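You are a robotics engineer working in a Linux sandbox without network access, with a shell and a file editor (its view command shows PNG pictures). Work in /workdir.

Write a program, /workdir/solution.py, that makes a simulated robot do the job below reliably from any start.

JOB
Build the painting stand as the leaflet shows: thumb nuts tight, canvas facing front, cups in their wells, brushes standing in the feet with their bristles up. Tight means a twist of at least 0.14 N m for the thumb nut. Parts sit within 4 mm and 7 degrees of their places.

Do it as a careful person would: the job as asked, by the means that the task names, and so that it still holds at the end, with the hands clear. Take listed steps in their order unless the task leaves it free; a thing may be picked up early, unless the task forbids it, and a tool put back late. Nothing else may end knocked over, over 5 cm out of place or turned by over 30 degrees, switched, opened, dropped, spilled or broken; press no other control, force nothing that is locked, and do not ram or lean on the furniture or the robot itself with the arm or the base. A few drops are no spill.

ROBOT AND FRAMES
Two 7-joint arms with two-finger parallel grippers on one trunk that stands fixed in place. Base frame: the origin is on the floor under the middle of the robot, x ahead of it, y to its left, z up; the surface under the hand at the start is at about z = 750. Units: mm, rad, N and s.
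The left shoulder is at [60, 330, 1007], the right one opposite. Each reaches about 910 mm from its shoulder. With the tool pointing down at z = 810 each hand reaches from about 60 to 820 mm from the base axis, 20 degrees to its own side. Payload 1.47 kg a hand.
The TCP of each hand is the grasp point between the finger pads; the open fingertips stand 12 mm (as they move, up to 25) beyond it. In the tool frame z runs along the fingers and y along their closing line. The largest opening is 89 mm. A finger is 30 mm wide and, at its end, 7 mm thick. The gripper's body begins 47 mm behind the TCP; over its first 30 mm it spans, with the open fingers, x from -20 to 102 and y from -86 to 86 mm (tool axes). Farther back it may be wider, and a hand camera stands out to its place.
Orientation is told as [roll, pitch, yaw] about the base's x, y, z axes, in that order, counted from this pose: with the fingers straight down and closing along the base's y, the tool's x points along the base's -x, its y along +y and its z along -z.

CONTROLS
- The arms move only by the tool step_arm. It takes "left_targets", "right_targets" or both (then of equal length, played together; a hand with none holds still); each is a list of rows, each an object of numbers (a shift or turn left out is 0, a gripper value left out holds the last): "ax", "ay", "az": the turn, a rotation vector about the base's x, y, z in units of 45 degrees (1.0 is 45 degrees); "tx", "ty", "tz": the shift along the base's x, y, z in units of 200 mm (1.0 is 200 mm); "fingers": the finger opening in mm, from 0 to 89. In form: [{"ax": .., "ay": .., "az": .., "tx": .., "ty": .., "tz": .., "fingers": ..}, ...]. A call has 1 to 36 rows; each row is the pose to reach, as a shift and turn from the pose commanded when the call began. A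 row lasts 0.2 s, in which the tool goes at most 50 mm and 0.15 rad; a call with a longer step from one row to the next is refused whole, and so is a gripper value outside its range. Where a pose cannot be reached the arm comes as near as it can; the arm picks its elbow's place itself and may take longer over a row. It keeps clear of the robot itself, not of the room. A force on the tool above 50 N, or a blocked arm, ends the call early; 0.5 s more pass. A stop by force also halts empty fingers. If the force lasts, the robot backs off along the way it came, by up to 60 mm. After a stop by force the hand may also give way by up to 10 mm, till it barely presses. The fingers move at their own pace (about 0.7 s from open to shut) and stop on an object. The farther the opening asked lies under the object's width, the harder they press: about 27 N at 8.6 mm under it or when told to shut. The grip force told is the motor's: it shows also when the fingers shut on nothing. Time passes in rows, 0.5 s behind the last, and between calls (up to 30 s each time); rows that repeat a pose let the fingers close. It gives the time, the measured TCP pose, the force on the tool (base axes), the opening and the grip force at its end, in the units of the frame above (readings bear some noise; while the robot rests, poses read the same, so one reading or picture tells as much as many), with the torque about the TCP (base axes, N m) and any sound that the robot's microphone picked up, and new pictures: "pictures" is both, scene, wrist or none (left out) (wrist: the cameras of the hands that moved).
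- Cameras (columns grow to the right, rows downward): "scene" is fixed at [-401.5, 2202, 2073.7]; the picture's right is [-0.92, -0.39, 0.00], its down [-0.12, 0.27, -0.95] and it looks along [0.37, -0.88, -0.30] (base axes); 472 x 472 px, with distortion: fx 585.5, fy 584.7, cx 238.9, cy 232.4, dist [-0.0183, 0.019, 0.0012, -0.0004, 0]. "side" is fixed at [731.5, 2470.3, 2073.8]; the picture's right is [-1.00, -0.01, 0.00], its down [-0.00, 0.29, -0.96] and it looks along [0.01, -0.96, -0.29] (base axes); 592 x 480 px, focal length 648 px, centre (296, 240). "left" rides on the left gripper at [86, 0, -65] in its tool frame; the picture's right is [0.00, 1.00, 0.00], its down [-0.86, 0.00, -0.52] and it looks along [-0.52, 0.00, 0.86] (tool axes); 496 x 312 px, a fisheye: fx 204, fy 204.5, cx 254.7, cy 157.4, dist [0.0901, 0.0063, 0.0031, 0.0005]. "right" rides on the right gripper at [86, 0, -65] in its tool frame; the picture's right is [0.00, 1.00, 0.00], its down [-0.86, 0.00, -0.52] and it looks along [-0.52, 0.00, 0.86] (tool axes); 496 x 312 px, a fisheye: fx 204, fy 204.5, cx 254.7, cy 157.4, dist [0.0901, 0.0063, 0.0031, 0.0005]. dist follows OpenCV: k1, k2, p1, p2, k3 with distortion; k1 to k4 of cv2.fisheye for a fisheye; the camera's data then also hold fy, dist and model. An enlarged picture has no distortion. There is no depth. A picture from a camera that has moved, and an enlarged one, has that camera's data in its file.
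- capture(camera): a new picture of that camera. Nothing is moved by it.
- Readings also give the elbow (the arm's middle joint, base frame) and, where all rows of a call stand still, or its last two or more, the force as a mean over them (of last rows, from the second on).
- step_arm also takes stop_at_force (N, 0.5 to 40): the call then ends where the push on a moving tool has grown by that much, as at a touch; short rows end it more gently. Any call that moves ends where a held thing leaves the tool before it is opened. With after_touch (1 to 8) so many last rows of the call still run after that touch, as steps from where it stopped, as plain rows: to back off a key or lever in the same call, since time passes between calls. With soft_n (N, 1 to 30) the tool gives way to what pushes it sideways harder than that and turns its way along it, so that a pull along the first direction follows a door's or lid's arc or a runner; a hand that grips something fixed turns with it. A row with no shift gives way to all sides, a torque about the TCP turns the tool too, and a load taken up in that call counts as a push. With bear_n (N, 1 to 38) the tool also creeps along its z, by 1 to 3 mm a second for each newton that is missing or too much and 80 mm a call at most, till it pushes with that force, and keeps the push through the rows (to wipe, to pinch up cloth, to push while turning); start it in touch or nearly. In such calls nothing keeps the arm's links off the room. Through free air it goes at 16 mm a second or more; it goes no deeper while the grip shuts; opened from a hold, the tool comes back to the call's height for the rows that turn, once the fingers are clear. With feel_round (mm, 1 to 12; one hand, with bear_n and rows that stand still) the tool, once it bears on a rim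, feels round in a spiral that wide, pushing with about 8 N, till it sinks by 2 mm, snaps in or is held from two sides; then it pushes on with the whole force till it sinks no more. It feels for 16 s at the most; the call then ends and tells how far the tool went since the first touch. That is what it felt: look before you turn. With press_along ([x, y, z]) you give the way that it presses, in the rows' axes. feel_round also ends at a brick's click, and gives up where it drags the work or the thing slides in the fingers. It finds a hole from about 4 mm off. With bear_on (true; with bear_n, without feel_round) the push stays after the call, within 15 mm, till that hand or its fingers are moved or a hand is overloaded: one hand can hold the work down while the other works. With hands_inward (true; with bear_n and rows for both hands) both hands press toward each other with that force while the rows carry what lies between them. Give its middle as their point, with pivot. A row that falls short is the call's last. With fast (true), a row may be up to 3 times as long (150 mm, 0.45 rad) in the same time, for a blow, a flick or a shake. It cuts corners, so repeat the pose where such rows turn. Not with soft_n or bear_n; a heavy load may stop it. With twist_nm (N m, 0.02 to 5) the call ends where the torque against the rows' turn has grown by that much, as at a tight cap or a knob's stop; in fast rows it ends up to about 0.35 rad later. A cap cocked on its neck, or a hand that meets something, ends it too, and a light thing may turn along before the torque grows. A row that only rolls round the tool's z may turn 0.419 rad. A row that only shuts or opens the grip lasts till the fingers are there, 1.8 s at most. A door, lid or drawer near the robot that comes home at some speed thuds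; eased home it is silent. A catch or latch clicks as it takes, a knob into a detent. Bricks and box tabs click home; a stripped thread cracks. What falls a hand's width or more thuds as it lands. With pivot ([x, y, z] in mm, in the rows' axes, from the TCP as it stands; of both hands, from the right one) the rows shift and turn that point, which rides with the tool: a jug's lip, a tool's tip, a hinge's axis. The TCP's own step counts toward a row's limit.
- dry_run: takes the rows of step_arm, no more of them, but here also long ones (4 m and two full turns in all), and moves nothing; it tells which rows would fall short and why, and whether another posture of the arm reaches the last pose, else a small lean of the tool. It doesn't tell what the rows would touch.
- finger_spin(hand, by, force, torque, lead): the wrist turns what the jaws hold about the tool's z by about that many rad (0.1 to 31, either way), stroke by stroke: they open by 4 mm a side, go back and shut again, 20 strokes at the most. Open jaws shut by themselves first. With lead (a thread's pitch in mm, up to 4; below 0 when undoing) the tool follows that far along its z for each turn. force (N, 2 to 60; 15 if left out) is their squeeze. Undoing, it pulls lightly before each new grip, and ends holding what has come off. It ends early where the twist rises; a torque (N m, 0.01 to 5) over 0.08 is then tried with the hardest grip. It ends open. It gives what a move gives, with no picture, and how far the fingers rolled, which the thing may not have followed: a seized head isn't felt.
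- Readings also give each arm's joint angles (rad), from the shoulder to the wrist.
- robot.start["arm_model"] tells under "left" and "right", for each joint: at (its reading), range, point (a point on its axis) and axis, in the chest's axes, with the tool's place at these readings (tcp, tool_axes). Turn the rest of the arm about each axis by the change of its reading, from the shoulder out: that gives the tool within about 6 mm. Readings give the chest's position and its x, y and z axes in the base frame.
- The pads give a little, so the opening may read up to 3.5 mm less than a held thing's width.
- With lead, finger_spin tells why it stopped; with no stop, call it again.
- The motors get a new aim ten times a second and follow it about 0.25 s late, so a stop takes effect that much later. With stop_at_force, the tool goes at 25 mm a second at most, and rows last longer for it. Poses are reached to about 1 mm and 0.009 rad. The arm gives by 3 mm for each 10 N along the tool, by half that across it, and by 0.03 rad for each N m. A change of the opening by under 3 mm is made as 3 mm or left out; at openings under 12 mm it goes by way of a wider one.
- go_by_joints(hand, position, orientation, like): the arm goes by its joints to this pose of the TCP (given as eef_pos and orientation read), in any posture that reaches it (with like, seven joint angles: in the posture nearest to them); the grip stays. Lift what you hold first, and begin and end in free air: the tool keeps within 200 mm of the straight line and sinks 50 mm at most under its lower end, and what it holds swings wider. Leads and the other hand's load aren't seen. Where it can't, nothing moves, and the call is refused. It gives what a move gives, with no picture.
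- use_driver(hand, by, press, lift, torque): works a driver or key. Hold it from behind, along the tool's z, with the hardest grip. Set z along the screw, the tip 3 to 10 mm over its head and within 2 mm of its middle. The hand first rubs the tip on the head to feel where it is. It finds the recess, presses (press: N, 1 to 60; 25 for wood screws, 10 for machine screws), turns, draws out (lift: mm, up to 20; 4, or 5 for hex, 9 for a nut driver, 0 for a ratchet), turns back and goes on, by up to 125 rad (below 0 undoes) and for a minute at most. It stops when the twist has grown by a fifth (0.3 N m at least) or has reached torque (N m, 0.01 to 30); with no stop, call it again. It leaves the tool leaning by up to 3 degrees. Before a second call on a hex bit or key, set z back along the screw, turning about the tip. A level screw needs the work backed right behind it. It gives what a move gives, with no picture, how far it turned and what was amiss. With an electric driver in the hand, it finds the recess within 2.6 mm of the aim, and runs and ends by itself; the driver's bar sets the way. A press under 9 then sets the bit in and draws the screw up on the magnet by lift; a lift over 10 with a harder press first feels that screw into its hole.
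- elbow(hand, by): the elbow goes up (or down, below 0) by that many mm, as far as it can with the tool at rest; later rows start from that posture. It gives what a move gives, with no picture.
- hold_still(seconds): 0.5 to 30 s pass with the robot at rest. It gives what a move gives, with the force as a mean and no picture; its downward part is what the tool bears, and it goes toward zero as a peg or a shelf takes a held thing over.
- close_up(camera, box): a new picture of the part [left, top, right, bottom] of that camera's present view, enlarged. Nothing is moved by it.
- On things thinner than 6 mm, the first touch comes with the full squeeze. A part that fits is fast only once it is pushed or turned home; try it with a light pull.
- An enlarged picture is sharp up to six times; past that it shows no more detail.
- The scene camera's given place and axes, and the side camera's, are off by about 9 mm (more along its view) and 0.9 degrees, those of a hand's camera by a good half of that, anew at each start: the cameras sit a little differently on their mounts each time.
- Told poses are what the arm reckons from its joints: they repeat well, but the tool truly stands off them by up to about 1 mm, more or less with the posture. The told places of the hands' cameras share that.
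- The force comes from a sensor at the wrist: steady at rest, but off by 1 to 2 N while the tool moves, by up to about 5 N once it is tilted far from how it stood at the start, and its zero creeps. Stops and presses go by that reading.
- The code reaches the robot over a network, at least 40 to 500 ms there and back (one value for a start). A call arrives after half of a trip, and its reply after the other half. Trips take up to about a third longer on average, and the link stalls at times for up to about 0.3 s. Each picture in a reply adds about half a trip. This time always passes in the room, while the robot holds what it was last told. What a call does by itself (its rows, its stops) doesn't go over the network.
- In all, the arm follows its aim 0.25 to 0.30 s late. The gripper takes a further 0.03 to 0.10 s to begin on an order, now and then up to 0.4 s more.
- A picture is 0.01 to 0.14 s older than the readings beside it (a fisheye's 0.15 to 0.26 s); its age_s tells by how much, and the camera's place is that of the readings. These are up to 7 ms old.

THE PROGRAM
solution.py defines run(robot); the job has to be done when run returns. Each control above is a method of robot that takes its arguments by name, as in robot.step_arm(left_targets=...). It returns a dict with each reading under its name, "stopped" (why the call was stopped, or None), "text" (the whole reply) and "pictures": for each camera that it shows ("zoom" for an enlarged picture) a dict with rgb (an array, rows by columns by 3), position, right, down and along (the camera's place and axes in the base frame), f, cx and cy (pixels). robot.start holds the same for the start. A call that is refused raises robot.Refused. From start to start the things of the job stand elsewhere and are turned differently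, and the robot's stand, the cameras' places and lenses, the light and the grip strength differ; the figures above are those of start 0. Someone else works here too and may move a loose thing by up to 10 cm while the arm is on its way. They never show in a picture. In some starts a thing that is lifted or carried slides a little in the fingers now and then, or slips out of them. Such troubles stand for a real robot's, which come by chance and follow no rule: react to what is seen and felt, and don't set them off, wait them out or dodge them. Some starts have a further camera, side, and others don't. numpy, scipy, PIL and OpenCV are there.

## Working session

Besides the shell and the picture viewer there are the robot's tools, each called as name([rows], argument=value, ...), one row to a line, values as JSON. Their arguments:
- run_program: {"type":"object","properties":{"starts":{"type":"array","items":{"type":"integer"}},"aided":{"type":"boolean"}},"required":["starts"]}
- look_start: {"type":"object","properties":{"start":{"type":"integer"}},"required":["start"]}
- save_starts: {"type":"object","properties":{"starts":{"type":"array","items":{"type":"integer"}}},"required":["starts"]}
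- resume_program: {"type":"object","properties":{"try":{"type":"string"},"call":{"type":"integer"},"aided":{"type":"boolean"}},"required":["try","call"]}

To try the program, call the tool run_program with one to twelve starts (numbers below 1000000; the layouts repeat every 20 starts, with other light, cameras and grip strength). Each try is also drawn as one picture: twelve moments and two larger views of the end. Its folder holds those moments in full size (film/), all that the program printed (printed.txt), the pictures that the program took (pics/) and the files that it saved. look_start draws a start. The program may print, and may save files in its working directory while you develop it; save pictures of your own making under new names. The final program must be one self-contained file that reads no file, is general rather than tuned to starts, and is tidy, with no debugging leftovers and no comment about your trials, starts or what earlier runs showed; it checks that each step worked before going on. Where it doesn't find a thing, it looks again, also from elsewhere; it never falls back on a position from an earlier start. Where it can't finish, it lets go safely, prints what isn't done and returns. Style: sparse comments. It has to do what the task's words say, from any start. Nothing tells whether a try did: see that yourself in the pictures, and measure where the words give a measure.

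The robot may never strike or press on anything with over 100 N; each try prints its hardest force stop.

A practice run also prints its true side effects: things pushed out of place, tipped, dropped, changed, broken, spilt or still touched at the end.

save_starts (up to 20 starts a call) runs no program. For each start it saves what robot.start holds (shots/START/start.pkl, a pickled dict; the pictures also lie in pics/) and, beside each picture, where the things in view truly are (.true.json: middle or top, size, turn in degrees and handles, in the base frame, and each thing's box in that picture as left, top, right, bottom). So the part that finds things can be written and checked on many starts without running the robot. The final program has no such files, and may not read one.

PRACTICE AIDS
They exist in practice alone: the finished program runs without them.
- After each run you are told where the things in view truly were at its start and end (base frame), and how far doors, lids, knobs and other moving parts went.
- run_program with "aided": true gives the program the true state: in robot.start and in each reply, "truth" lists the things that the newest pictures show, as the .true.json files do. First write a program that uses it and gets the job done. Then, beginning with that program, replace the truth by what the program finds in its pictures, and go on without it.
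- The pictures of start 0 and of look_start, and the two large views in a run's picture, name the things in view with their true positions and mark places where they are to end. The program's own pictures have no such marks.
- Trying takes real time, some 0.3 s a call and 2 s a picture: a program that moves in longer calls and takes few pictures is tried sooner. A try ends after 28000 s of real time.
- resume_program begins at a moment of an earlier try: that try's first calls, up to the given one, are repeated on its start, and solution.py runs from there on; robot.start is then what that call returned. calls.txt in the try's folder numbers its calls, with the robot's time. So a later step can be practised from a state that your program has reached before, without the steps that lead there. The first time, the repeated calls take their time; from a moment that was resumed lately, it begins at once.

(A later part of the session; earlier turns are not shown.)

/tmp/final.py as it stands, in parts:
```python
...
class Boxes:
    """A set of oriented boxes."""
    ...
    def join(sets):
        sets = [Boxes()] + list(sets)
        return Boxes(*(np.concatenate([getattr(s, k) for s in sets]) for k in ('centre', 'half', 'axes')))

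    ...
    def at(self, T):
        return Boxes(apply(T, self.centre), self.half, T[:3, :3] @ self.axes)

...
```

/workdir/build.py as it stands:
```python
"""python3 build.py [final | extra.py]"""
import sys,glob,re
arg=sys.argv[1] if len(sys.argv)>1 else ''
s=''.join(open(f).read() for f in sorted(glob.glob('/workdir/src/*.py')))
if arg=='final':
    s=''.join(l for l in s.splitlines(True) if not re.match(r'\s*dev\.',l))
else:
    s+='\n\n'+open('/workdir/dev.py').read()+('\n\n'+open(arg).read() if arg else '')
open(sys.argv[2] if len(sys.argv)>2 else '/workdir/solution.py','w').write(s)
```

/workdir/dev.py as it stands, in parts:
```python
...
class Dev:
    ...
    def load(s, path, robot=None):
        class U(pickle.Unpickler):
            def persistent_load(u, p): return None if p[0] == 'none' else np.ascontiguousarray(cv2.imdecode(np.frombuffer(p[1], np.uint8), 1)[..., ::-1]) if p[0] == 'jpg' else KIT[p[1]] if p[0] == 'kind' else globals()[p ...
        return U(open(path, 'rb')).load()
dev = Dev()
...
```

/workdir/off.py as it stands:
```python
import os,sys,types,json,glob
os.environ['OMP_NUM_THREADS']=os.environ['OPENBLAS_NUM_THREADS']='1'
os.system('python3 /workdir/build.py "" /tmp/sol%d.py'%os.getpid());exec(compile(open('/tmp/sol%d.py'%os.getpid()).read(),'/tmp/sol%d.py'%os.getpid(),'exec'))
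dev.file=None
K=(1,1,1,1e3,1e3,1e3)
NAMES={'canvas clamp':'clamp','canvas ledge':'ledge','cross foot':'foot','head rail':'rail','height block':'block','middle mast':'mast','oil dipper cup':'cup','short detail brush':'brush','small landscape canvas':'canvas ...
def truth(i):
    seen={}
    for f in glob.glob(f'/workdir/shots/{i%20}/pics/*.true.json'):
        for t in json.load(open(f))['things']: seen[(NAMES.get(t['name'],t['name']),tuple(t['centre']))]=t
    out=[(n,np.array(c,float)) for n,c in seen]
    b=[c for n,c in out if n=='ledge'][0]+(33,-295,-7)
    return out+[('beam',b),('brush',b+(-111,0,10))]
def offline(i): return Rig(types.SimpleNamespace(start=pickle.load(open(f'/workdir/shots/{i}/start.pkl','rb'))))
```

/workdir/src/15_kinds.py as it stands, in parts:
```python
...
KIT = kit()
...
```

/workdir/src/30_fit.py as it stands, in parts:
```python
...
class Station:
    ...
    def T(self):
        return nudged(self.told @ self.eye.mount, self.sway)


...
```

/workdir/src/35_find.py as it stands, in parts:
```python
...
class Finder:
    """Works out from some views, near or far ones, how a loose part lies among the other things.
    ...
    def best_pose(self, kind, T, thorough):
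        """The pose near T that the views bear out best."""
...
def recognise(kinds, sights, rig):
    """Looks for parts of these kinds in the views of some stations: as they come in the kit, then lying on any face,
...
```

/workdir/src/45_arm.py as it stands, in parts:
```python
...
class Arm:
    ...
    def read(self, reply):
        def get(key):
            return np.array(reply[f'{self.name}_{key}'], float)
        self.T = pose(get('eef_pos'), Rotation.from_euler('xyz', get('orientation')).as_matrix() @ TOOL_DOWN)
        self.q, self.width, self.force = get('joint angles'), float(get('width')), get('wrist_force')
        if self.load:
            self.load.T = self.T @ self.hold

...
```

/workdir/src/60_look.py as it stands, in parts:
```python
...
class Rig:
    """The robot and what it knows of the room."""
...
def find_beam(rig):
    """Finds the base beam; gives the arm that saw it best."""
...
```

```bash
cd /workdir && (python3 fake.py 13 2>&1 | tail -3) & cd /workdir && python3 t_rec.py 0 12 2>&1 | tail -3; cat > /tmp/tb.py <<'EOF'
exec(open('/workdir/off.py').read())
import types
for i in (0,9,11):
    st=pickle.load(open(f'/workdir/shots/{i}/start.pkl','rb'))
    class R:
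        start=st
        class Refused(Exception): pass
        def hold_still(s,**k): return st
        def capture(s,**k): return st
    rig=Rig(R());print(find_beam(rig).name,rig.middle)
rig,part,views=dev.load('runs/026_start18/k0423_inspect.pkl')
others=Boxes.join(p.kind.opaque.at(p.T) for p in rig.parts if p is not part)
b=Finder(rig,views,others,True).best_pose(part.kind,part.T,True);print(b.T[:3,3],b.score,len(b.traces))
rig,sights=dev.load('runs/026_start16/k0501_survey.pkl')
print([(b.T[:3,3].round(),round(b.score,2)) for b in recognise([KIT['canvas']],sights,rig)][:3])
EOF
python3 /tmp/tb.py; wait
```

```text
0 026 28s 19 MISS [] rail 0.95/9.00 up[0.2, -0.0, 1.0] | nut 0.91/0.33 up[-0.1, -0.4, 0.9]
12 025 29s 19 MISS [] rail 0.98/9.00 up[-0.1, -0.1, 1.0] | block 0.90/0.08 up[-0.0, 0.0, 1.0]
13 73s right foot R-DET4 R5
[0 0s c3] beam [(142, [524.0, 10.0, 762.0], 'left'), (110, [529.0, 19.0, 762.0], 'right')]
left [524.39  10.46 762.  ]
[0 0s c6] beam [(133, [624.0, 122.0, 762.0], 'left'), (86, [628.0, 126.0, 762.0], 'right')]
left [624.19 122.28 762.  ]
[0 0s c9] beam [(127, [428.0, 68.0, 762.0], 'left'), (115, [430.0, 80.0, 762.0], 'right')]
left [428.35  67.51 762.  ]
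[ 593.59 -144.26  755.7 ] 0.9288683643311496 4
[(array([ 665., -278.,  785.]), np.float64(0.78)), (array([ 664., -277.,  785.]), np.float64(0.77)), (array([ 659., -278.,  804.]), np.float64(0.41))]
```

```bash
cd /workdir && rm -rf src_028 && cp -r src src_028 && python3 build.py final && python3 lint.py solution.py && grep -cE "dev\.|open\(|pickle|import os" solution.py; python3 -c "import solution; print(solution.run)"; md5sum solution.py; cp solution.py final_028.py; rm -rf __pycache__
```

```text
dups []
undefined []
0
<function run at 0x7fdccef99940>
6814018572d88bef7b066f5dca0b247d  solution.py
```

run_program(starts=[60,51,52,54,55,56,57,59,78,61,62,65])

```text
start 60: the program ran to its end; ended at 1753 s after 1052 calls; force stops 0; side effects: none; picture: runs/028_start60/film.png
truly, at the start (base frame, mm): upright post middle [642.0, 309.0, 775.0], turned -99.0 degrees; canvas ledge middle [492.0, 315.0, 769.0], turned -90.0 degrees; canvas clamp middle [574.0, -230.0, 769.0], turned -90.0 degrees; head rail middle [368.0, 247.0, 763.0], turned 100.0 degrees; oil dipper cup middle [620.0, -365.0, 776.0], turned -90.0 degrees; middle mast middle [561.0, 310.0, 773.0], turned 0.0 degrees; cross foot middle [517.0, -230.0, 775.0], turned 0.0 degrees; height block middle [486.0, -401.0, 777.0], turned 12.0 degrees; short detail brush middle [638.0, 20.0, 772.0], turned 180.0 degrees; thick washer middle [420.0, -155.0, 771.0], turned -90.0 degrees; cross foot middle [469.0, -230.0, 775.0], turned 0.0 degrees; upright post middle [602.0, 309.0, 775.0], turned -99.0 degrees; height block middle [356.0, -364.0, 766.0], turned -101.0 degrees; thick washer middle [420.0, -210.0, 771.0], turned -90.0 degrees; small landscape canvas middle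 [638.0, -230.0, 812.0], turned -90.0 degrees; oil dipper cup middle [550.0, -365.0, 776.0], turned -90.0 degrees
truly, at the end (base frame, mm): upright post middle [525.0, -46.0, 879.0], turned -1.0 degrees; canvas ledge middle [519.0, 20.0, 831.0], turned -90.0 degrees; canvas clamp middle [512.0, 20.0, 932.0], turned -90.0 degrees; head rail middle [525.0, 20.0, 974.0], turned 90.0 degrees; oil dipper cup middle [518.0, -82.0, 844.0], turned 105.0 degrees; middle mast middle [525.0, 20.0, 888.0], turned -90.0 degrees; cross foot middle [525.0, 120.0, 775.0], turned -90.0 degrees; height block middle [525.0, 86.0, 809.0], turned -1.0 degrees; short detail brush middle [461.0, -82.0, 832.0], turned 60.0 degrees; thick washer middle [525.0, 85.0, 982.0], turned -68.0 degrees; cross foot middle [525.0, -80.0, 775.0], turned -90.0 degrees; upright post middle [525.0, 86.0, 879.0], turned -91.0 degrees; height block middle [524.0, -46.0, 809.0], turned 0.0 degrees; thick washer middle [525.0, -46.0, 982.0], turned -57.0 degrees; small landscape canvas middle [508.0, 21.0, 880.0], turned -90.0 degrees; oil dipper cup middle [519.0, 122.0, 844.0], turned -162.0 degrees
The stand is built.

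start 51: the program ran to its end; ended at 1597 s after 1058 calls; force stops 0; side effects: none; picture: runs/028_start51/film.png
truly, at the start (base frame, mm): upright post middle [542.0, 359.0, 775.0], turned -89.0 degrees; canvas ledge middle [392.0, 365.0, 769.0], turned -90.0 degrees; canvas clamp middle [474.0, -180.0, 769.0], turned -90.0 degrees; head rail middle [268.0, 344.0, 763.0], turned 103.0 degrees; oil dipper cup middle [507.0, -327.0, 776.0], turned -56.0 degrees; middle mast middle [461.0, 360.0, 773.0], turned 0.0 degrees; cross foot middle [417.0, -180.0, 775.0], turned 0.0 degrees; height block middle [400.0, -345.0, 777.0], turned 21.0 degrees; short detail brush middle [538.0, 70.0, 772.0], turned 180.0 degrees; thick washer middle [320.0, -105.0, 771.0], turned -90.0 degrees; cross foot middle [369.0, -180.0, 775.0], turned 0.0 degrees; upright post middle [502.0, 359.0, 775.0], turned -89.0 degrees; height block middle [270.0, -214.0, 770.0], turned 91.0 degrees; thick washer middle [320.0, -160.0, 771.0], turned -90.0 degrees; small landscape canvas middle [538.0, -180.0, 812.0], turned -90.0 degrees; oil dipper cup middle [450.0, -315.0, 776.0], turned -90.0 degrees
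truly, at the end (base frame, mm): upright post middle [425.0, 136.0, 879.0], turned -92.0 degrees; canvas ledge middle [420.0, 70.0, 831.0], turned -90.0 degrees; canvas clamp middle [413.0, 70.0, 932.0], turned -90.0 degrees; head rail middle [425.0, 70.0, 974.0], turned 90.0 degrees; oil dipper cup middle [419.0, -33.0, 844.0], turned 173.0 degrees; middle mast middle [425.0, 70.0, 888.0], turned -90.0 degrees; cross foot middle [426.0, 170.0, 775.0], turned -90.0 degrees; height block middle [425.0, 4.0, 809.0], turned 0.0 degrees; short detail brush middle [360.0, -27.0, 832.0], turned 75.0 degrees; thick washer middle [425.0, 4.0, 982.0], turned -53.0 degrees; cross foot middle [425.0, -30.0, 775.0], turned -90.0 degrees; upright post middle [425.0, 4.0, 879.0], turned -2.0 degrees; height block middle [425.0, 136.0, 809.0], turned 178.0 degrees; thick washer middle [425.0, 136.0, 982.0], turned -128.0 degrees; small landscape canvas middle [408.0, 70.0, 880.0], turned -90.0 degrees; oil dipper cup middle [419.0, 171.0, 844.0], turned -92.0 degrees
The stand is built.

start 52: the program ran to its end; ended at 1928 s after 1019 calls; force stops 0; side effects: none; picture: runs/028_start52/film.png
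truly, at the start (base frame, mm): upright post middle [642.0, 259.0, 775.0], turned -88.0 degrees; canvas ledge middle [492.0, 265.0, 769.0], turned -90.0 degrees; canvas clamp middle [574.0, -280.0, 769.0], turned -90.0 degrees; head rail middle [376.0, 202.0, 766.0], turned 55.0 degrees; oil dipper cup middle [620.0, -415.0, 776.0], turned -90.0 degrees; middle mast middle [561.0, 260.0, 773.0], turned 0.0 degrees; cross foot middle [517.0, -280.0, 775.0], turned 0.0 degrees; height block middle [684.0, -331.0, 765.0], turned 105.0 degrees; short detail brush middle [638.0, -30.0, 772.0], turned 180.0 degrees; thick washer middle [420.0, -205.0, 771.0], turned -90.0 degrees; cross foot middle [469.0, -280.0, 775.0], turned 0.0 degrees; upright post middle [602.0, 259.0, 775.0], turned -88.0 degrees; height block middle [352.0, -402.0, 766.0], turned 68.0 degrees; thick washer middle [420.0, -260.0, 771.0], turned -90.0 degrees; small landscape canvas middle [638.0, -280.0, 812.0], turned -90.0 degrees; oil dipper cup middle [550.0, -415.0, 776.0], turned -90.0 degrees
truly, at the end (base frame, mm): upright post middle [524.0, -96.0, 879.0], turned -3.0 degrees; canvas ledge middle [519.0, -30.0, 831.0], turned -91.0 degrees; canvas clamp middle [512.0, -30.0, 932.0], turned -90.0 degrees; head rail middle [525.0, -30.0, 974.0], turned 90.0 degrees; oil dipper cup middle [518.0, -132.0, 844.0], turned 104.0 degrees; middle mast middle [525.0, -30.0, 888.0], turned -90.0 degrees; cross foot middle [525.0, 70.0, 775.0], turned -90.0 degrees; height block middle [524.0, -96.0, 809.0], turned 89.0 degrees; short detail brush middle [460.0, -130.0, 832.0], turned 61.0 degrees; thick washer middle [525.0, 36.0, 982.0], turned -61.0 degrees; cross foot middle [524.0,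 -130.0, 775.0], turned -90.0 degrees; upright post middle [525.0, 36.0, 879.0], turned -91.0 degrees; height block middle [525.0, 36.0, 809.0], turned 88.0 degrees; thick washer middle [525.0, -96.0, 982.0], turned -126.0 degrees; small landscape canvas middle [508.0, -30.0, 880.0], turned -91.0 degrees; oil dipper cup middle [520.0, 72.0, 844.0], turned -47.0 degrees
left nut: the nut is not where it was
The stand is built.

start 54: the program ran to its end; ended at 1640 s after 1112 calls; force stops 0; side effects: none; picture: runs/028_start54/film.png
truly, at the start (base frame, mm): upright post middle [642.0, 259.0, 775.0], turned -93.0 degrees; canvas ledge middle [492.0, 265.0, 769.0], turned -90.0 degrees; canvas clamp middle [574.0, -280.0, 769.0], turned -90.0 degrees; head rail middle [420.0, 235.0, 768.0], turned -90.0 degrees; oil dipper cup middle [620.0, -415.0, 776.0], turned -90.0 degrees; middle mast middle [561.0, 260.0, 773.0], turned 0.0 degrees; cross foot middle [517.0, -280.0, 775.0], turned 0.0 degrees; height block middle [356.0, -349.0, 765.0], turned -85.0 degrees; short detail brush middle [638.0, -30.0, 772.0], turned 180.0 degrees; thick washer middle [420.0, -205.0, 771.0], turned -90.0 degrees; cross foot middle [336.0, -214.0, 759.0], turned 148.0 degrees; upright post middle [602.0, 259.0, 775.0], turned -93.0 degrees; height block middle [363.0, -457.0, 765.0], turned -122.0 degrees; thick washer middle [420.0, -260.0, 771.0], turned -90.0 degrees; small landscape canvas middle [638.0, -280.0, 812.0], turned -90.0 degrees; oil dipper cup middle [550.0, -415.0, 776.0], turned -90.0 degrees
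truly, at the end (base frame, mm): upright post middle [525.0, -96.0, 879.0], turned -2.0 degrees; canvas ledge middle [519.0, -30.0, 831.0], turned -90.0 degrees; canvas clamp middle [512.0, -30.0, 932.0], turned -90.0 degrees; head rail middle [526.0, -31.0, 974.0], turned -90.0 degrees; oil dipper cup middle [519.0, -132.0, 844.0], turned 104.0 degrees; middle mast middle [525.0, -30.0, 888.0], turned -90.0 degrees; cross foot middle [525.0, 70.0, 775.0], turned -90.0 degrees; height block middle [524.0, 36.0, 809.0], turned -91.0 degrees; short detail brush middle [461.0, -130.0, 832.0], turned 60.0 degrees; thick washer middle [526.0, 36.0, 982.0], turned -74.0 degrees; cross foot middle [525.0, -130.0, 775.0], turned -90.0 degrees; upright post middle [525.0, 36.0, 879.0], turned -92.0 degrees; height block middle [525.0, -96.0, 809.0], turned -90.0 degrees; thick washer middle [526.0, -96.0, 982.0], turned -54.0 degrees; small landscape canvas middle [508.0, -30.0, 880.0], turned -90.0 degrees; oil dipper cup middle [519.0, 72.0, 844.0], turned -48.0 degrees
left post: the left arm was stopped on its way: stopped (left hand): the held thing left the tool; the commanded pose is now the measured one
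left nut: the left arm was stopped on its way: stopped (left hand): the held thing left the tool; the commanded pose is now the measured one
The stand is built.

start 55: the program ran to its end; ended at 1611 s after 987 calls; force stops 0; side effects: none; picture: runs/028_start55/film.png
truly, at the start (base frame, mm): upright post middle [642.0, 359.0, 775.0], turned -85.0 degrees; canvas ledge middle [491.0, 365.0, 769.0], turned -90.0 degrees; canvas clamp middle [574.0, -180.0, 769.0], turned -90.0 degrees; head rail middle [382.0, 249.0, 766.0], turned -117.0 degrees; oil dipper cup middle [620.0, -315.0, 776.0], turned -90.0 degrees; middle mast middle [561.0, 360.0, 773.0], turned 0.0 degrees; cross foot middle [517.0, -180.0, 775.0], turned 0.0 degrees; height block middle [485.0, -310.0, 777.0], turned -157.0 degrees; short detail brush middle [638.0, 70.0, 772.0], turned 180.0 degrees; thick washer middle [420.0, -105.0, 771.0], turned -90.0 degrees; cross foot middle [469.0, -180.0, 775.0], turned 0.0 degrees; upright post middle [602.0, 359.0, 775.0], turned -85.0 degrees; height block middle [379.0, -354.0, 773.0], turned -54.0 degrees; thick washer middle [420.0, -160.0, 771.0], turned -90.0 degrees; small landscape canvas middle [638.0, -180.0, 812.0], turned -90.0 degrees; oil dipper cup middle [550.0, -315.0, 776.0], turned -90.0 degrees
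truly, at the end (base frame, mm): upright post middle [525.0, 4.0, 879.0], turned -2.0 degrees; canvas ledge middle [520.0, 70.0, 831.0], turned -90.0 degrees; canvas clamp middle [512.0, 70.0, 932.0], turned -90.0 degrees; head rail middle [525.0, 70.0, 974.0], turned -90.0 degrees; oil dipper cup middle [520.0, -32.0, 844.0], turned 103.0 degrees; middle mast middle [525.0, 70.0, 888.0], turned -90.0 degrees; cross foot middle [525.0, -30.0, 775.0], turned -90.0 degrees; height block middle [524.0, 136.0, 809.0], turned -180.0 degrees; short detail brush middle [461.0, -28.0, 832.0], turned 60.0 degrees; thick washer middle [524.0, 136.0, 982.0], turned -71.0 degrees; cross foot middle [524.0, 170.0, 775.0], turned -90.0 degrees; upright post middle [524.0, 136.0, 879.0], turned -91.0 degrees; height block middle [525.0, 4.0, 809.0], turned -180.0 degrees; thick washer middle [525.0, 4.0, 982.0], turned -57.0 degrees; small landscape canvas middle [508.0, 70.0, 880.0], turned -90.0 degrees; oil dipper cup middle [518.0, 172.0, 844.0], turned -131.0 degrees
The stand is built.

start 56: the program ran to its end; ended at 1648 s after 1048 calls; force stops 0; side effects: none; picture: runs/028_start56/film.png
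truly, at the start (base frame, mm): upright post middle [742.0, 259.0, 775.0], turned -87.0 degrees; canvas ledge middle [592.0, 265.0, 769.0], turned -90.0 degrees; canvas clamp middle [674.0, -280.0, 769.0], turned -90.0 degrees; head rail middle [520.0, 235.0, 768.0], turned -90.0 degrees; oil dipper cup middle [720.0, -415.0, 776.0], turned -90.0 degrees; middle mast middle [661.0, 260.0, 773.0], turned 0.0 degrees; cross foot middle [617.0, -280.0, 775.0], turned 0.0 degrees; height block middle [585.0, -420.0, 777.0], turned -90.0 degrees; short detail brush middle [738.0, -30.0, 772.0], turned 180.0 degrees; thick washer middle [520.0, -205.0, 771.0], turned -90.0 degrees; cross foot middle [569.0, -280.0, 775.0], turned 0.0 degrees; upright post middle [702.0, 259.0, 775.0], turned -87.0 degrees; height block middle [472.0, -393.0, 771.0], turned 7.0 degrees; thick washer middle [520.0, -260.0, 771.0], turned -90.0 degrees; small landscape canvas middle [738.0, -280.0, 812.0], turned -90.0 degrees; oil dipper cup middle [637.0, -435.0, 776.0], turned -125.0 degrees
truly, at the end (base frame, mm): upright post middle [625.0, -97.0, 879.0], turned -2.0 degrees; canvas ledge middle [620.0, -31.0, 831.0], turned -90.0 degrees; canvas clamp middle [613.0, -31.0, 932.0], turned -90.0 degrees; head rail middle [625.0, -31.0, 974.0], turned 90.0 degrees; oil dipper cup middle [619.0, -132.0, 844.0], turned 59.0 degrees; middle mast middle [625.0, -31.0, 888.0], turned -90.0 degrees; cross foot middle [625.0, -131.0, 775.0], turned -90.0 degrees; height block middle [625.0, -97.0, 809.0], turned 89.0 degrees; short detail brush middle [561.0, -131.0, 832.0], turned 60.0 degrees; thick washer middle [625.0, 34.0, 982.0], turned -67.0 degrees; cross foot middle [626.0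, 69.0, 775.0], turned -90.0 degrees; upright post middle [625.0, 35.0, 879.0], turned -90.0 degrees; height block middle [625.0, 35.0, 809.0], turned 179.0 degrees; thick washer middle [624.0, -97.0, 982.0], turned -6.0 degrees; small landscape canvas middle [608.0, -31.0, 880.0], turned -90.0 degrees; oil dipper cup middle [620.0, 72.0, 844.0], turned -165.0 degrees
The stand is built.

start 57: the program ran to its end; ended at 2452 s after 1343 calls; force stops 0; side effects: none; picture: runs/028_start57/film.png
truly, at the start (base frame, mm): upright post middle [642.0, 209.0, 775.0], turned -90.0 degrees; canvas ledge middle [492.0, 215.0, 769.0], turned -90.0 degrees; canvas clamp middle [623.0, -546.0, 764.0], turned 14.0 degrees; head rail middle [420.0, 185.0, 768.0], turned -90.0 degrees; oil dipper cup middle [637.0, -447.0, 776.0], turned 138.0 degrees; middle mast middle [561.0, 210.0, 773.0], turned 0.0 degrees; cross foot middle [517.0, -330.0, 775.0], turned 0.0 degrees; height block middle [453.0, -486.0, 777.0], turned 30.0 degrees; short detail brush middle [638.0, -80.0, 772.0], turned 180.0 degrees; thick washer middle [420.0, -255.0, 771.0], turned -90.0 degrees; cross foot middle [469.0, -330.0, 775.0], turned 0.0 degrees; upright post middle [602.0, 209.0, 775.0], turned -90.0 degrees; height block middle [364.0, -456.0, 765.0], turned 127.0 degrees; thick washer middle [420.0, -310.0, 771.0], turned -90.0 degrees; small landscape canvas middle [638.0, -330.0, 812.0], turned -90.0 degrees; oil dipper cup middle [550.0, -465.0, 776.0], turned -90.0 degrees
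truly, at the end (base frame, mm): upright post middle [524.0, -14.0, 879.0], turned -91.0 degrees; canvas ledge middle [519.0, -80.0, 831.0], turned -90.0 degrees; canvas clamp middle [512.0, -80.0, 932.0], turned -90.0 degrees; head rail middle [525.0, -81.0, 974.0], turned -89.0 degrees; oil dipper cup middle [519.0, -182.0, 844.0], turned -26.0 degrees; middle mast middle [525.0, -80.0, 888.0], turned -89.0 degrees; cross foot middle [524.0, 20.0, 775.0], turned -89.0 degrees; height block middle [525.0, -146.0, 809.0], turned -90.0 degrees; short detail brush middle [462.0, -180.0, 832.0], turned 60.0 degrees; thick washer middle [524.0, -14.0, 982.0], turned -51.0 degrees; cross foot middle [526.0, -180.0, 775.0], turned -90.0 degrees; upright post middle [525.0, -146.0, 879.0], turned 89.0 degrees; height block middle [524.0, -14.0, 809.0], turned 90.0 degrees; thick washer middle [526.0, -146.0, 982.0], turned -5.0 degrees; small landscape canvas middle [508.0, -80.0, 880.0], turned -90.0 degrees; oil dipper cup middle [518.0, 22.0, 844.0], turned -51.0 degrees
left post: the left arm was stopped on its way: stopped (left hand): the held thing left the tool; the commanded pose is now the measured one
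right post: there is no room to grip the post there
left cup: the cup is not between the fingers
left brush: the left brush does not sit in its place
The stand is built.

start 59: the program ran to its end; ended at 1574 s after 1070 calls; force stops 0; side effects: none; picture: runs/028_start59/film.png
truly, at the start (base frame, mm): upright post middle [592.0, 209.0, 775.0], turned -106.0 degrees; canvas ledge middle [442.0, 215.0, 769.0], turned -90.0 degrees; canvas clamp middle [524.0, -330.0, 769.0], turned -90.0 degrees; head rail middle [312.0, 199.0, 756.0], turned -90.0 degrees; oil dipper cup middle [570.0, -465.0, 776.0], turned -90.0 degrees; middle mast middle [511.0, 210.0, 773.0], turned 0.0 degrees; cross foot middle [467.0, -330.0, 775.0], turned 0.0 degrees; height block middle [625.0, -440.0, 772.0], turned 123.0 degrees; short detail brush middle [588.0, -80.0, 772.0], turned 180.0 degrees; thick washer middle [370.0, -255.0, 771.0], turned -90.0 degrees; cross foot middle [419.0, -330.0, 775.0], turned 0.0 degrees; upright post middle [552.0, 209.0, 775.0], turned -106.0 degrees; height block middle [316.0, -359.0, 770.0], turned -17.0 degrees; thick washer middle [370.0, -310.0, 771.0], turned -90.0 degrees; small landscape canvas middle [588.0, -330.0, 812.0], turned -90.0 degrees; oil dipper cup middle [500.0, -465.0, 776.0], turned -90.0 degrees
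truly, at the end (base frame, mm): upright post middle [475.0, -146.0, 879.0], turned -2.0 degrees; canvas ledge middle [469.0, -80.0, 831.0], turned -90.0 degrees; canvas clamp middle [462.0, -80.0, 932.0], turned -90.0 degrees; head rail middle [475.0, -81.0, 974.0], turned -90.0 degrees; oil dipper cup middle [468.0, -182.0, 844.0], turned 120.0 degrees; middle mast middle [475.0, -80.0, 888.0], turned -90.0 degrees; cross foot middle [475.0, 20.0, 775.0], turned -90.0 degrees; height block middle [475.0, -146.0, 809.0], turned 180.0 degrees; short detail brush middle [410.0, -181.0, 832.0], turned 75.0 degrees; thick washer middle [475.0, -15.0, 982.0], turned -86.0 degrees; cross foot middle [475.0, -180.0, 775.0], turned -90.0 degrees; upright post middle [475.0, -14.0, 879.0], turned -92.0 degrees; height block middle [475.0, -14.0, 809.0], turned 179.0 degrees; thick washer middle [475.0, -147.0, 982.0], turned -73.0 degrees; small landscape canvas middle [458.0, -80.0, 880.0], turned -90.0 degrees; oil dipper cup middle [470.0, 22.0, 844.0], turned -32.0 degrees
ledge: the ledge is not between the fingers
The stand is built.

start 78: the program ran to its end; ended at 1697 s after 1175 calls; force stops 0; side effects: none; picture: runs/028_start78/film.png
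truly, at the start (base frame, mm): upright post middle [542.0, 309.0, 775.0], turned -92.0 degrees; canvas ledge middle [392.0, 315.0, 769.0], turned -90.0 degrees; canvas clamp middle [442.0, -444.0, 765.0], turned -169.0 degrees; head rail middle [283.0, 223.0, 763.0], turned -90.0 degrees; oil dipper cup middle [520.0, -365.0, 776.0], turned -90.0 degrees; middle mast middle [461.0, 310.0, 773.0], turned 0.0 degrees; cross foot middle [417.0, -230.0, 775.0], turned 0.0 degrees; height block middle [368.0, -351.0, 777.0], turned 99.0 degrees; short detail brush middle [538.0, 20.0, 772.0], turned 180.0 degrees; thick washer middle [320.0, -155.0, 771.0], turned -90.0 degrees; cross foot middle [251.0, -209.0, 763.0], turned -2.0 degrees; upright post middle [502.0, 309.0, 775.0], turned -92.0 degrees; height block middle [295.0, -390.0, 777.0], turned -141.0 degrees; thick washer middle [320.0, -210.0, 771.0], turned -90.0 degrees; small landscape canvas middle [538.0, -230.0, 812.0], turned -90.0 degrees; oil dipper cup middle [450.0, -365.0, 776.0], turned -90.0 degrees
truly, at the end (base frame, mm): upright post middle [426.0, 86.0, 879.0], turned -92.0 degrees; canvas ledge middle [420.0, 20.0, 831.0], turned -90.0 degrees; canvas clamp middle [413.0, 20.0, 932.0], turned -90.0 degrees; head rail middle [426.0, 20.0, 974.0], turned -90.0 degrees; oil dipper cup middle [419.0, -83.0, 844.0], turned 168.0 degrees; middle mast middle [425.0, 20.0, 888.0], turned -90.0 degrees; cross foot middle [426.0, 120.0, 775.0], turned -91.0 degrees; height block middle [426.0, 86.0, 809.0], turned 89.0 degrees; short detail brush middle [361.0, -78.0, 832.0], turned 74.0 degrees; thick washer middle [425.0, -46.0, 982.0], turned -36.0 degrees; cross foot middle [424.0, -80.0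, 775.0], turned -91.0 degrees; upright post middle [424.0, -46.0, 879.0], turned -3.0 degrees; height block middle [424.0, -46.0, 809.0], turned 180.0 degrees; thick washer middle [426.0, 86.0, 982.0], turned -144.0 degrees; small landscape canvas middle [408.0, 20.0, 880.0], turned -90.0 degrees; oil dipper cup middle [420.0, 122.0, 844.0], turned -150.0 degrees
ledge: the left arm was stopped on its way: stopped (left hand): the held thing left the tool; the commanded pose is now the measured one
rail: the fingers met something on their way to the rail
right washer: the washer lies askew
right cup: the cup is not where it was
The stand is built.

start 61: the program ran to its end; ended at 1814 s after 1084 calls; force stops 0; side effects: none; picture: runs/028_start61/film.png
truly, at the start (base frame, mm): upright post middle [642.0, 259.0, 775.0], turned -86.0 degrees; canvas ledge middle [492.0, 265.0, 769.0], turned -90.0 degrees; canvas clamp middle [574.0, -280.0, 769.0], turned -90.0 degrees; head rail middle [396.0, 232.0, 768.0], turned -81.0 degrees; oil dipper cup middle [605.0, -404.0, 776.0], turned 49.0 degrees; middle mast middle [561.0, 260.0, 773.0], turned 0.0 degrees; cross foot middle [726.0, -385.0, 763.0], turned -162.0 degrees; height block middle [367.0, -392.0, 770.0], turned 22.0 degrees; short detail brush middle [638.0, -30.0, 772.0], turned 180.0 degrees; thick washer middle [420.0, -205.0, 771.0], turned -90.0 degrees; cross foot middle [460.0, -289.0, 775.0], turned 0.0 degrees; upright post middle [602.0, 259.0, 775.0], turned -86.0 degrees; height block middle [488.0, -402.0, 777.0], turned 21.0 degrees; thick washer middle [420.0, -260.0, 771.0], turned -90.0 degrees; small landscape canvas middle [638.0, -280.0, 812.0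], turned -90.0 degrees; oil dipper cup middle [550.0, -399.0, 776.0], turned 130.0 degrees
truly, at the end (base frame, mm): upright post middle [524.0, -96.0, 879.0], turned -2.0 degrees; canvas ledge middle [520.0, -30.0, 831.0], turned -91.0 degrees; canvas clamp middle [513.0, -30.0, 932.0], turned -91.0 degrees; head rail middle [526.0, -31.0, 974.0], turned -90.0 degrees; oil dipper cup middle [520.0, 72.0, 844.0], turned 67.0 degrees; middle mast middle [525.0, -30.0, 888.0], turned -90.0 degrees; cross foot middle [524.0, -130.0, 775.0], turned -90.0 degrees; height block middle [524.0, -96.0, 809.0], turned -91.0 degrees; short detail brush middle [462.0, -129.0, 832.0], turned 60.0 degrees; thick washer middle [526.0, 36.0, 982.0], turned -61.0 degrees; cross foot middle [526.0, 70.0, 775.0], turned -90.0 degrees; upright post middle [526.0, 36.0, 879.0], turned -92.0 degrees; height block middle [526.0, 36.0, 809.0], turned -1.0 degrees; thick washer middle [525.0, -96.0, 982.0], turned -175.0 degrees; small landscape canvas middle [508.0, -30.0, 880.0], turned -90.0 degrees; oil dipper cup middle [518.0, -132.0, 844.0], turned -5.0 degrees
The stand is built.

start 62: the program ran to its end; ended at 1887 s after 1036 calls; force stops 0; side effects: none; picture: runs/028_start62/film.png
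truly, at the start (base frame, mm): upright post middle [692.0, 309.0, 775.0], turned -90.0 degrees; canvas ledge middle [542.0, 315.0, 769.0], turned -90.0 degrees; canvas clamp middle [624.0, -230.0, 769.0], turned -90.0 degrees; head rail middle [431.0, 222.0, 765.0], turned 78.0 degrees; oil dipper cup middle [670.0, -365.0, 776.0], turned -90.0 degrees; middle mast middle [611.0, 310.0, 773.0], turned 0.0 degrees; cross foot middle [763.0, -362.0, 763.0], turned 26.0 degrees; height block middle [414.0, -324.0, 765.0], turned 52.0 degrees; short detail brush middle [688.0, 20.0, 772.0], turned 180.0 degrees; thick washer middle [470.0, -155.0, 771.0], turned -90.0 degrees; cross foot middle [519.0, -230.0, 775.0], turned 0.0 degrees; upright post middle [652.0, 309.0, 775.0], turned -90.0 degrees; height block middle [531.0, -383.0, 777.0], turned -75.0 degrees; thick washer middle [470.0, -210.0, 771.0], turned -90.0 degrees; small landscape canvas middle [688.0, -230.0, 812.0], turned -90.0 degrees; oil dipper cup middle [613.0, -345.0, 776.0], turned 79.0 degrees
truly, at the end (base frame, mm): upright post middle [575.0, -47.0, 879.0], turned -2.0 degrees; canvas ledge middle [569.0, 20.0, 831.0], turned -90.0 degrees; canvas clamp middle [562.0, 20.0, 932.0], turned -90.0 degrees; head rail middle [575.0, 20.0, 974.0], turned -90.0 degrees; oil dipper cup middle [569.0, -82.0, 844.0], turned 91.0 degrees; middle mast middle [575.0, 20.0, 888.0], turned -90.0 degrees; cross foot middle [575.0, -80.0, 775.0], turned -90.0 degrees; height block middle [575.0, 86.0, 809.0], turned -1.0 degrees; short detail brush middle [508.0, -78.0, 832.0], turned 61.0 degrees; thick washer middle [574.0, 86.0, 982.0], turned -77.0 degrees; cross foot middle [575.0, 120.0,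 775.0], turned -90.0 degrees; upright post middle [575.0, 86.0, 879.0], turned -92.0 degrees; height block middle [575.0, -47.0, 809.0], turned -90.0 degrees; thick washer middle [575.0, -46.0, 982.0], turned -143.0 degrees; small landscape canvas middle [558.0, 19.0, 880.0], turned -90.0 degrees; oil dipper cup middle [568.0, 122.0, 844.0], turned 8.0 degrees
The stand is built.

start 65: the program ran to its end; ended at 1637 s after 1108 calls; force stops 0; side effects: none; picture: runs/028_start65/film.png
truly, at the start (base frame, mm): upright post middle [642.0, 209.0, 775.0], turned -107.0 degrees; canvas ledge middle [492.0, 215.0, 769.0], turned -90.0 degrees; canvas clamp middle [674.0, -530.0, 767.0], turned -15.0 degrees; head rail middle [357.0, 45.0, 756.0], turned -83.0 degrees; oil dipper cup middle [636.0, -452.0, 776.0], turned 88.0 degrees; middle mast middle [561.0, 210.0, 773.0], turned 0.0 degrees; cross foot middle [735.0, -371.0, 763.0], turned 119.0 degrees; height block middle [494.0, -505.0, 777.0], turned -149.0 degrees; short detail brush middle [638.0, -80.0, 772.0], turned 180.0 degrees; thick washer middle [420.0, -255.0, 771.0], turned -90.0 degrees; cross foot middle [360.0, -193.0, 763.0], turned 9.0 degrees; upright post middle [602.0, 209.0, 775.0], turned -107.0 degrees; height block middle [590.0, -386.0, 777.0], turned 174.0 degrees; thick washer middle [420.0, -310.0, 771.0], turned -90.0 degrees; small landscape canvas middle [638.0, -330.0, 812.0], turned -90.0 degrees; oil dipper cup middle [550.0, -465.0, 776.0], turned -90.0 degrees
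truly, at the end (base frame, mm): upright post middle [524.0, -146.0, 879.0], turned -1.0 degrees; canvas ledge middle [519.0, -80.0, 831.0], turned -90.0 degrees; canvas clamp middle [512.0, -80.0, 932.0], turned -90.0 degrees; head rail middle [525.0, -80.0, 974.0], turned 90.0 degrees; oil dipper cup middle [518.0, -182.0, 844.0], turned -75.0 degrees; middle mast middle [525.0, -80.0, 888.0], turned -90.0 degrees; cross foot middle [525.0, -180.0, 775.0], turned -90.0 degrees; height block middle [525.0, -14.0, 809.0], turned 90.0 degrees; short detail brush middle [461.0, -180.0, 832.0], turned 59.0 degrees; thick washer middle [525.0, -14.0, 982.0], turned -58.0 degrees; cross foot middle [525.0, 19.0, 775.0], turned -90.0 degrees; upright post middle [525.0, -15.0, 879.0], turned -90.0 degrees; height block middle [524.0, -146.0, 809.0], turned -91.0 degrees; thick washer middle [524.0, -146.0, 982.0], turned 23.0 degrees; small landscape canvas middle [508.0, -80.0, 880.0], turned -91.0 degrees; oil dipper cup middle [519.0, 22.0, 844.0], turned -65.0 degrees
right nut: the nut is not between the fingers
left cup: the cup is not where it was
The stand is built.
```

```bash
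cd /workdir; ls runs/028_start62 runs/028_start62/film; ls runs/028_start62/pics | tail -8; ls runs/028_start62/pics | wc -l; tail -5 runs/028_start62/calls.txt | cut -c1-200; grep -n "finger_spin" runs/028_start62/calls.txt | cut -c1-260
```

```text
runs/028_start62:
calls.txt
film
film.png
pics
printed.txt
solution.py

runs/028_start62/film:
00_0s.png
01_47s.png
02_95s.png
03_183s.png
04_283s.png
05_440s.png
06_611s.png
07_791s.png
08_984s.png
09_1239s.png
10_1601s.png
11_1887s.png
983_zoom.json
983_zoom.png
984_zoom.json
984_zoom.png
998_zoom.json
998_zoom.png
999_zoom.json
999_zoom.png
786
1027 1878.5 s close_up
1028 1879.2 s close_up
1029 1879.8 s close_up
1030 1883.8 s go_by_joints
1031 1886.5 s go_by_joints
760:760 1239.0 s finger_spin
761:761 1299.3 s finger_spin
762:762 1324.8 s finger_spin
811:811 1459.5 s finger_spin
812:812 1519.6 s finger_spin
813:813 1552.3 s finger_spin
```

```bash
cd /workdir; md5sum solution.py final_028.py; wc solution.py; ls runs | tail -14; ls runs/028_start62; cat mont.py; cat runs/028_start62/printed.txt
```

```text
6814018572d88bef7b066f5dca0b247d  solution.py
6814018572d88bef7b066f5dca0b247d  final_028.py
  2960  19033 146174 solution.py
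027_start53
027_start58
028_start51
028_start52
028_start54
028_start55
028_start56
028_start57
028_start59
028_start60
028_start61
028_start62
028_start65
028_start78
calls.txt
film
film.png
pics
printed.txt
solution.py
import pickle,sys,glob,numpy as np,cv2,re
from PIL import Image
def mont(ims,cols,out,flip=False,sc=1.0):
    h=max(i.shape[0] for i in ims);w=max(i.shape[1] for i in ims)
    rows=(len(ims)+cols-1)//cols
    M=np.zeros((rows*h,cols*w,3),np.uint8)
    for k,i in enumerate(ims):
        if flip:i=i[::-1,::-1]
        M[k//cols*h:k//cols*h+i.shape[0],k%cols*w:k%cols*w+i.shape[1]]=i
    if sc!=1: M=cv2.resize(M,None,fx=sc,fy=sc,interpolation=cv2.INTER_AREA if sc<1 else cv2.INTER_CUBIC)
    Image.fromarray(M).save(out)
def nat(s): return [int(t) if t.isdigit() else t for t in re.split(r'(\d+)',s)]
def load(f): return pickle.load(open(f,'rb'))['rgb'] if f.endswith('pkl') else np.array(Image.open(f).convert('RGB'))
if __name__=='__main__':
    out,cols,flip,sc=sys.argv[1],int(sys.argv[2]),int(sys.argv[3]),float(sys.argv[4])
    fs=[f for a in sys.argv[5:] for f in sorted(glob.glob(a),key=nat)]
    mont([load(f) for f in fs],cols,out,flip,sc)
The stand is built.
```

```bash
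cd /workdir; grep -n "finger_spin" runs/028_start62/calls.txt; ls runs/028_start62/pics | grep zoom | tail -40; sed -n 755,770p runs/028_start62/calls.txt | cut -c1-200
```

```text
run 025 done (drop harness). (use 21:13 as deadline)
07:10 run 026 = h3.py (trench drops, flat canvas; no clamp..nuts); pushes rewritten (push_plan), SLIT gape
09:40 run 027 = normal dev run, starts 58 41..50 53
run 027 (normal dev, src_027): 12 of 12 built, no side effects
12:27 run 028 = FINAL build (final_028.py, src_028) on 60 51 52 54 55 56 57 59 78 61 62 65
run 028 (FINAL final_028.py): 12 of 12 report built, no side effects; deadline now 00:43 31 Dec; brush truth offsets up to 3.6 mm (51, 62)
760:760 1239.0 s finger_spin
761:761 1299.3 s finger_spin
762:762 1324.8 s finger_spin
811:811 1459.5 s finger_spin
812:812 1519.6 s finger_spin
813:813 1552.3 s finger_spin
941_zoom.json
941_zoom.png
942_zoom.json
942_zoom.png
949_zoom.json
949_zoom.png
950_zoom.json
950_zoom.png
959_zoom.json
959_zoom.png
960_zoom.json
960_zoom.png
968_zoom.json
968_zoom.png
969_zoom.json
969_zoom.png
971_zoom.json
971_zoom.png
972_zoom.json
972_zoom.png
975_zoom.json
975_zoom.png
976_zoom.json
976_zoom.png
977_zoom.json
977_zoom.png
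978_zoom.json
978_zoom.png
981_zoom.json
981_zoom.png
982_zoom.json
982_zoom.png
983_zoom.json
983_zoom.png
984_zoom.json
984_zoom.png
998_zoom.json
998_zoom.png
999_zoom.json
999_zoom.png
755 1166.7 s hold_still
756 1168.1 s hold_still
757 1171.1 s step_arm
758 1173.3 s go_by_joints
759 1175.6 s go_by_joints
760 1239.0 s finger_spin
761 1299.3 s finger_spin
762 1324.8 s finger_spin
763 1326.6 s step_arm
764 1328.2 s step_arm
765 1329.6 s hold_still
766 1330.0 s close_up
767 1330.5 s close_up
768 1333.4 s go_by_joints
769 1334.7 s hold_still
770 1335.1 s close_up
```

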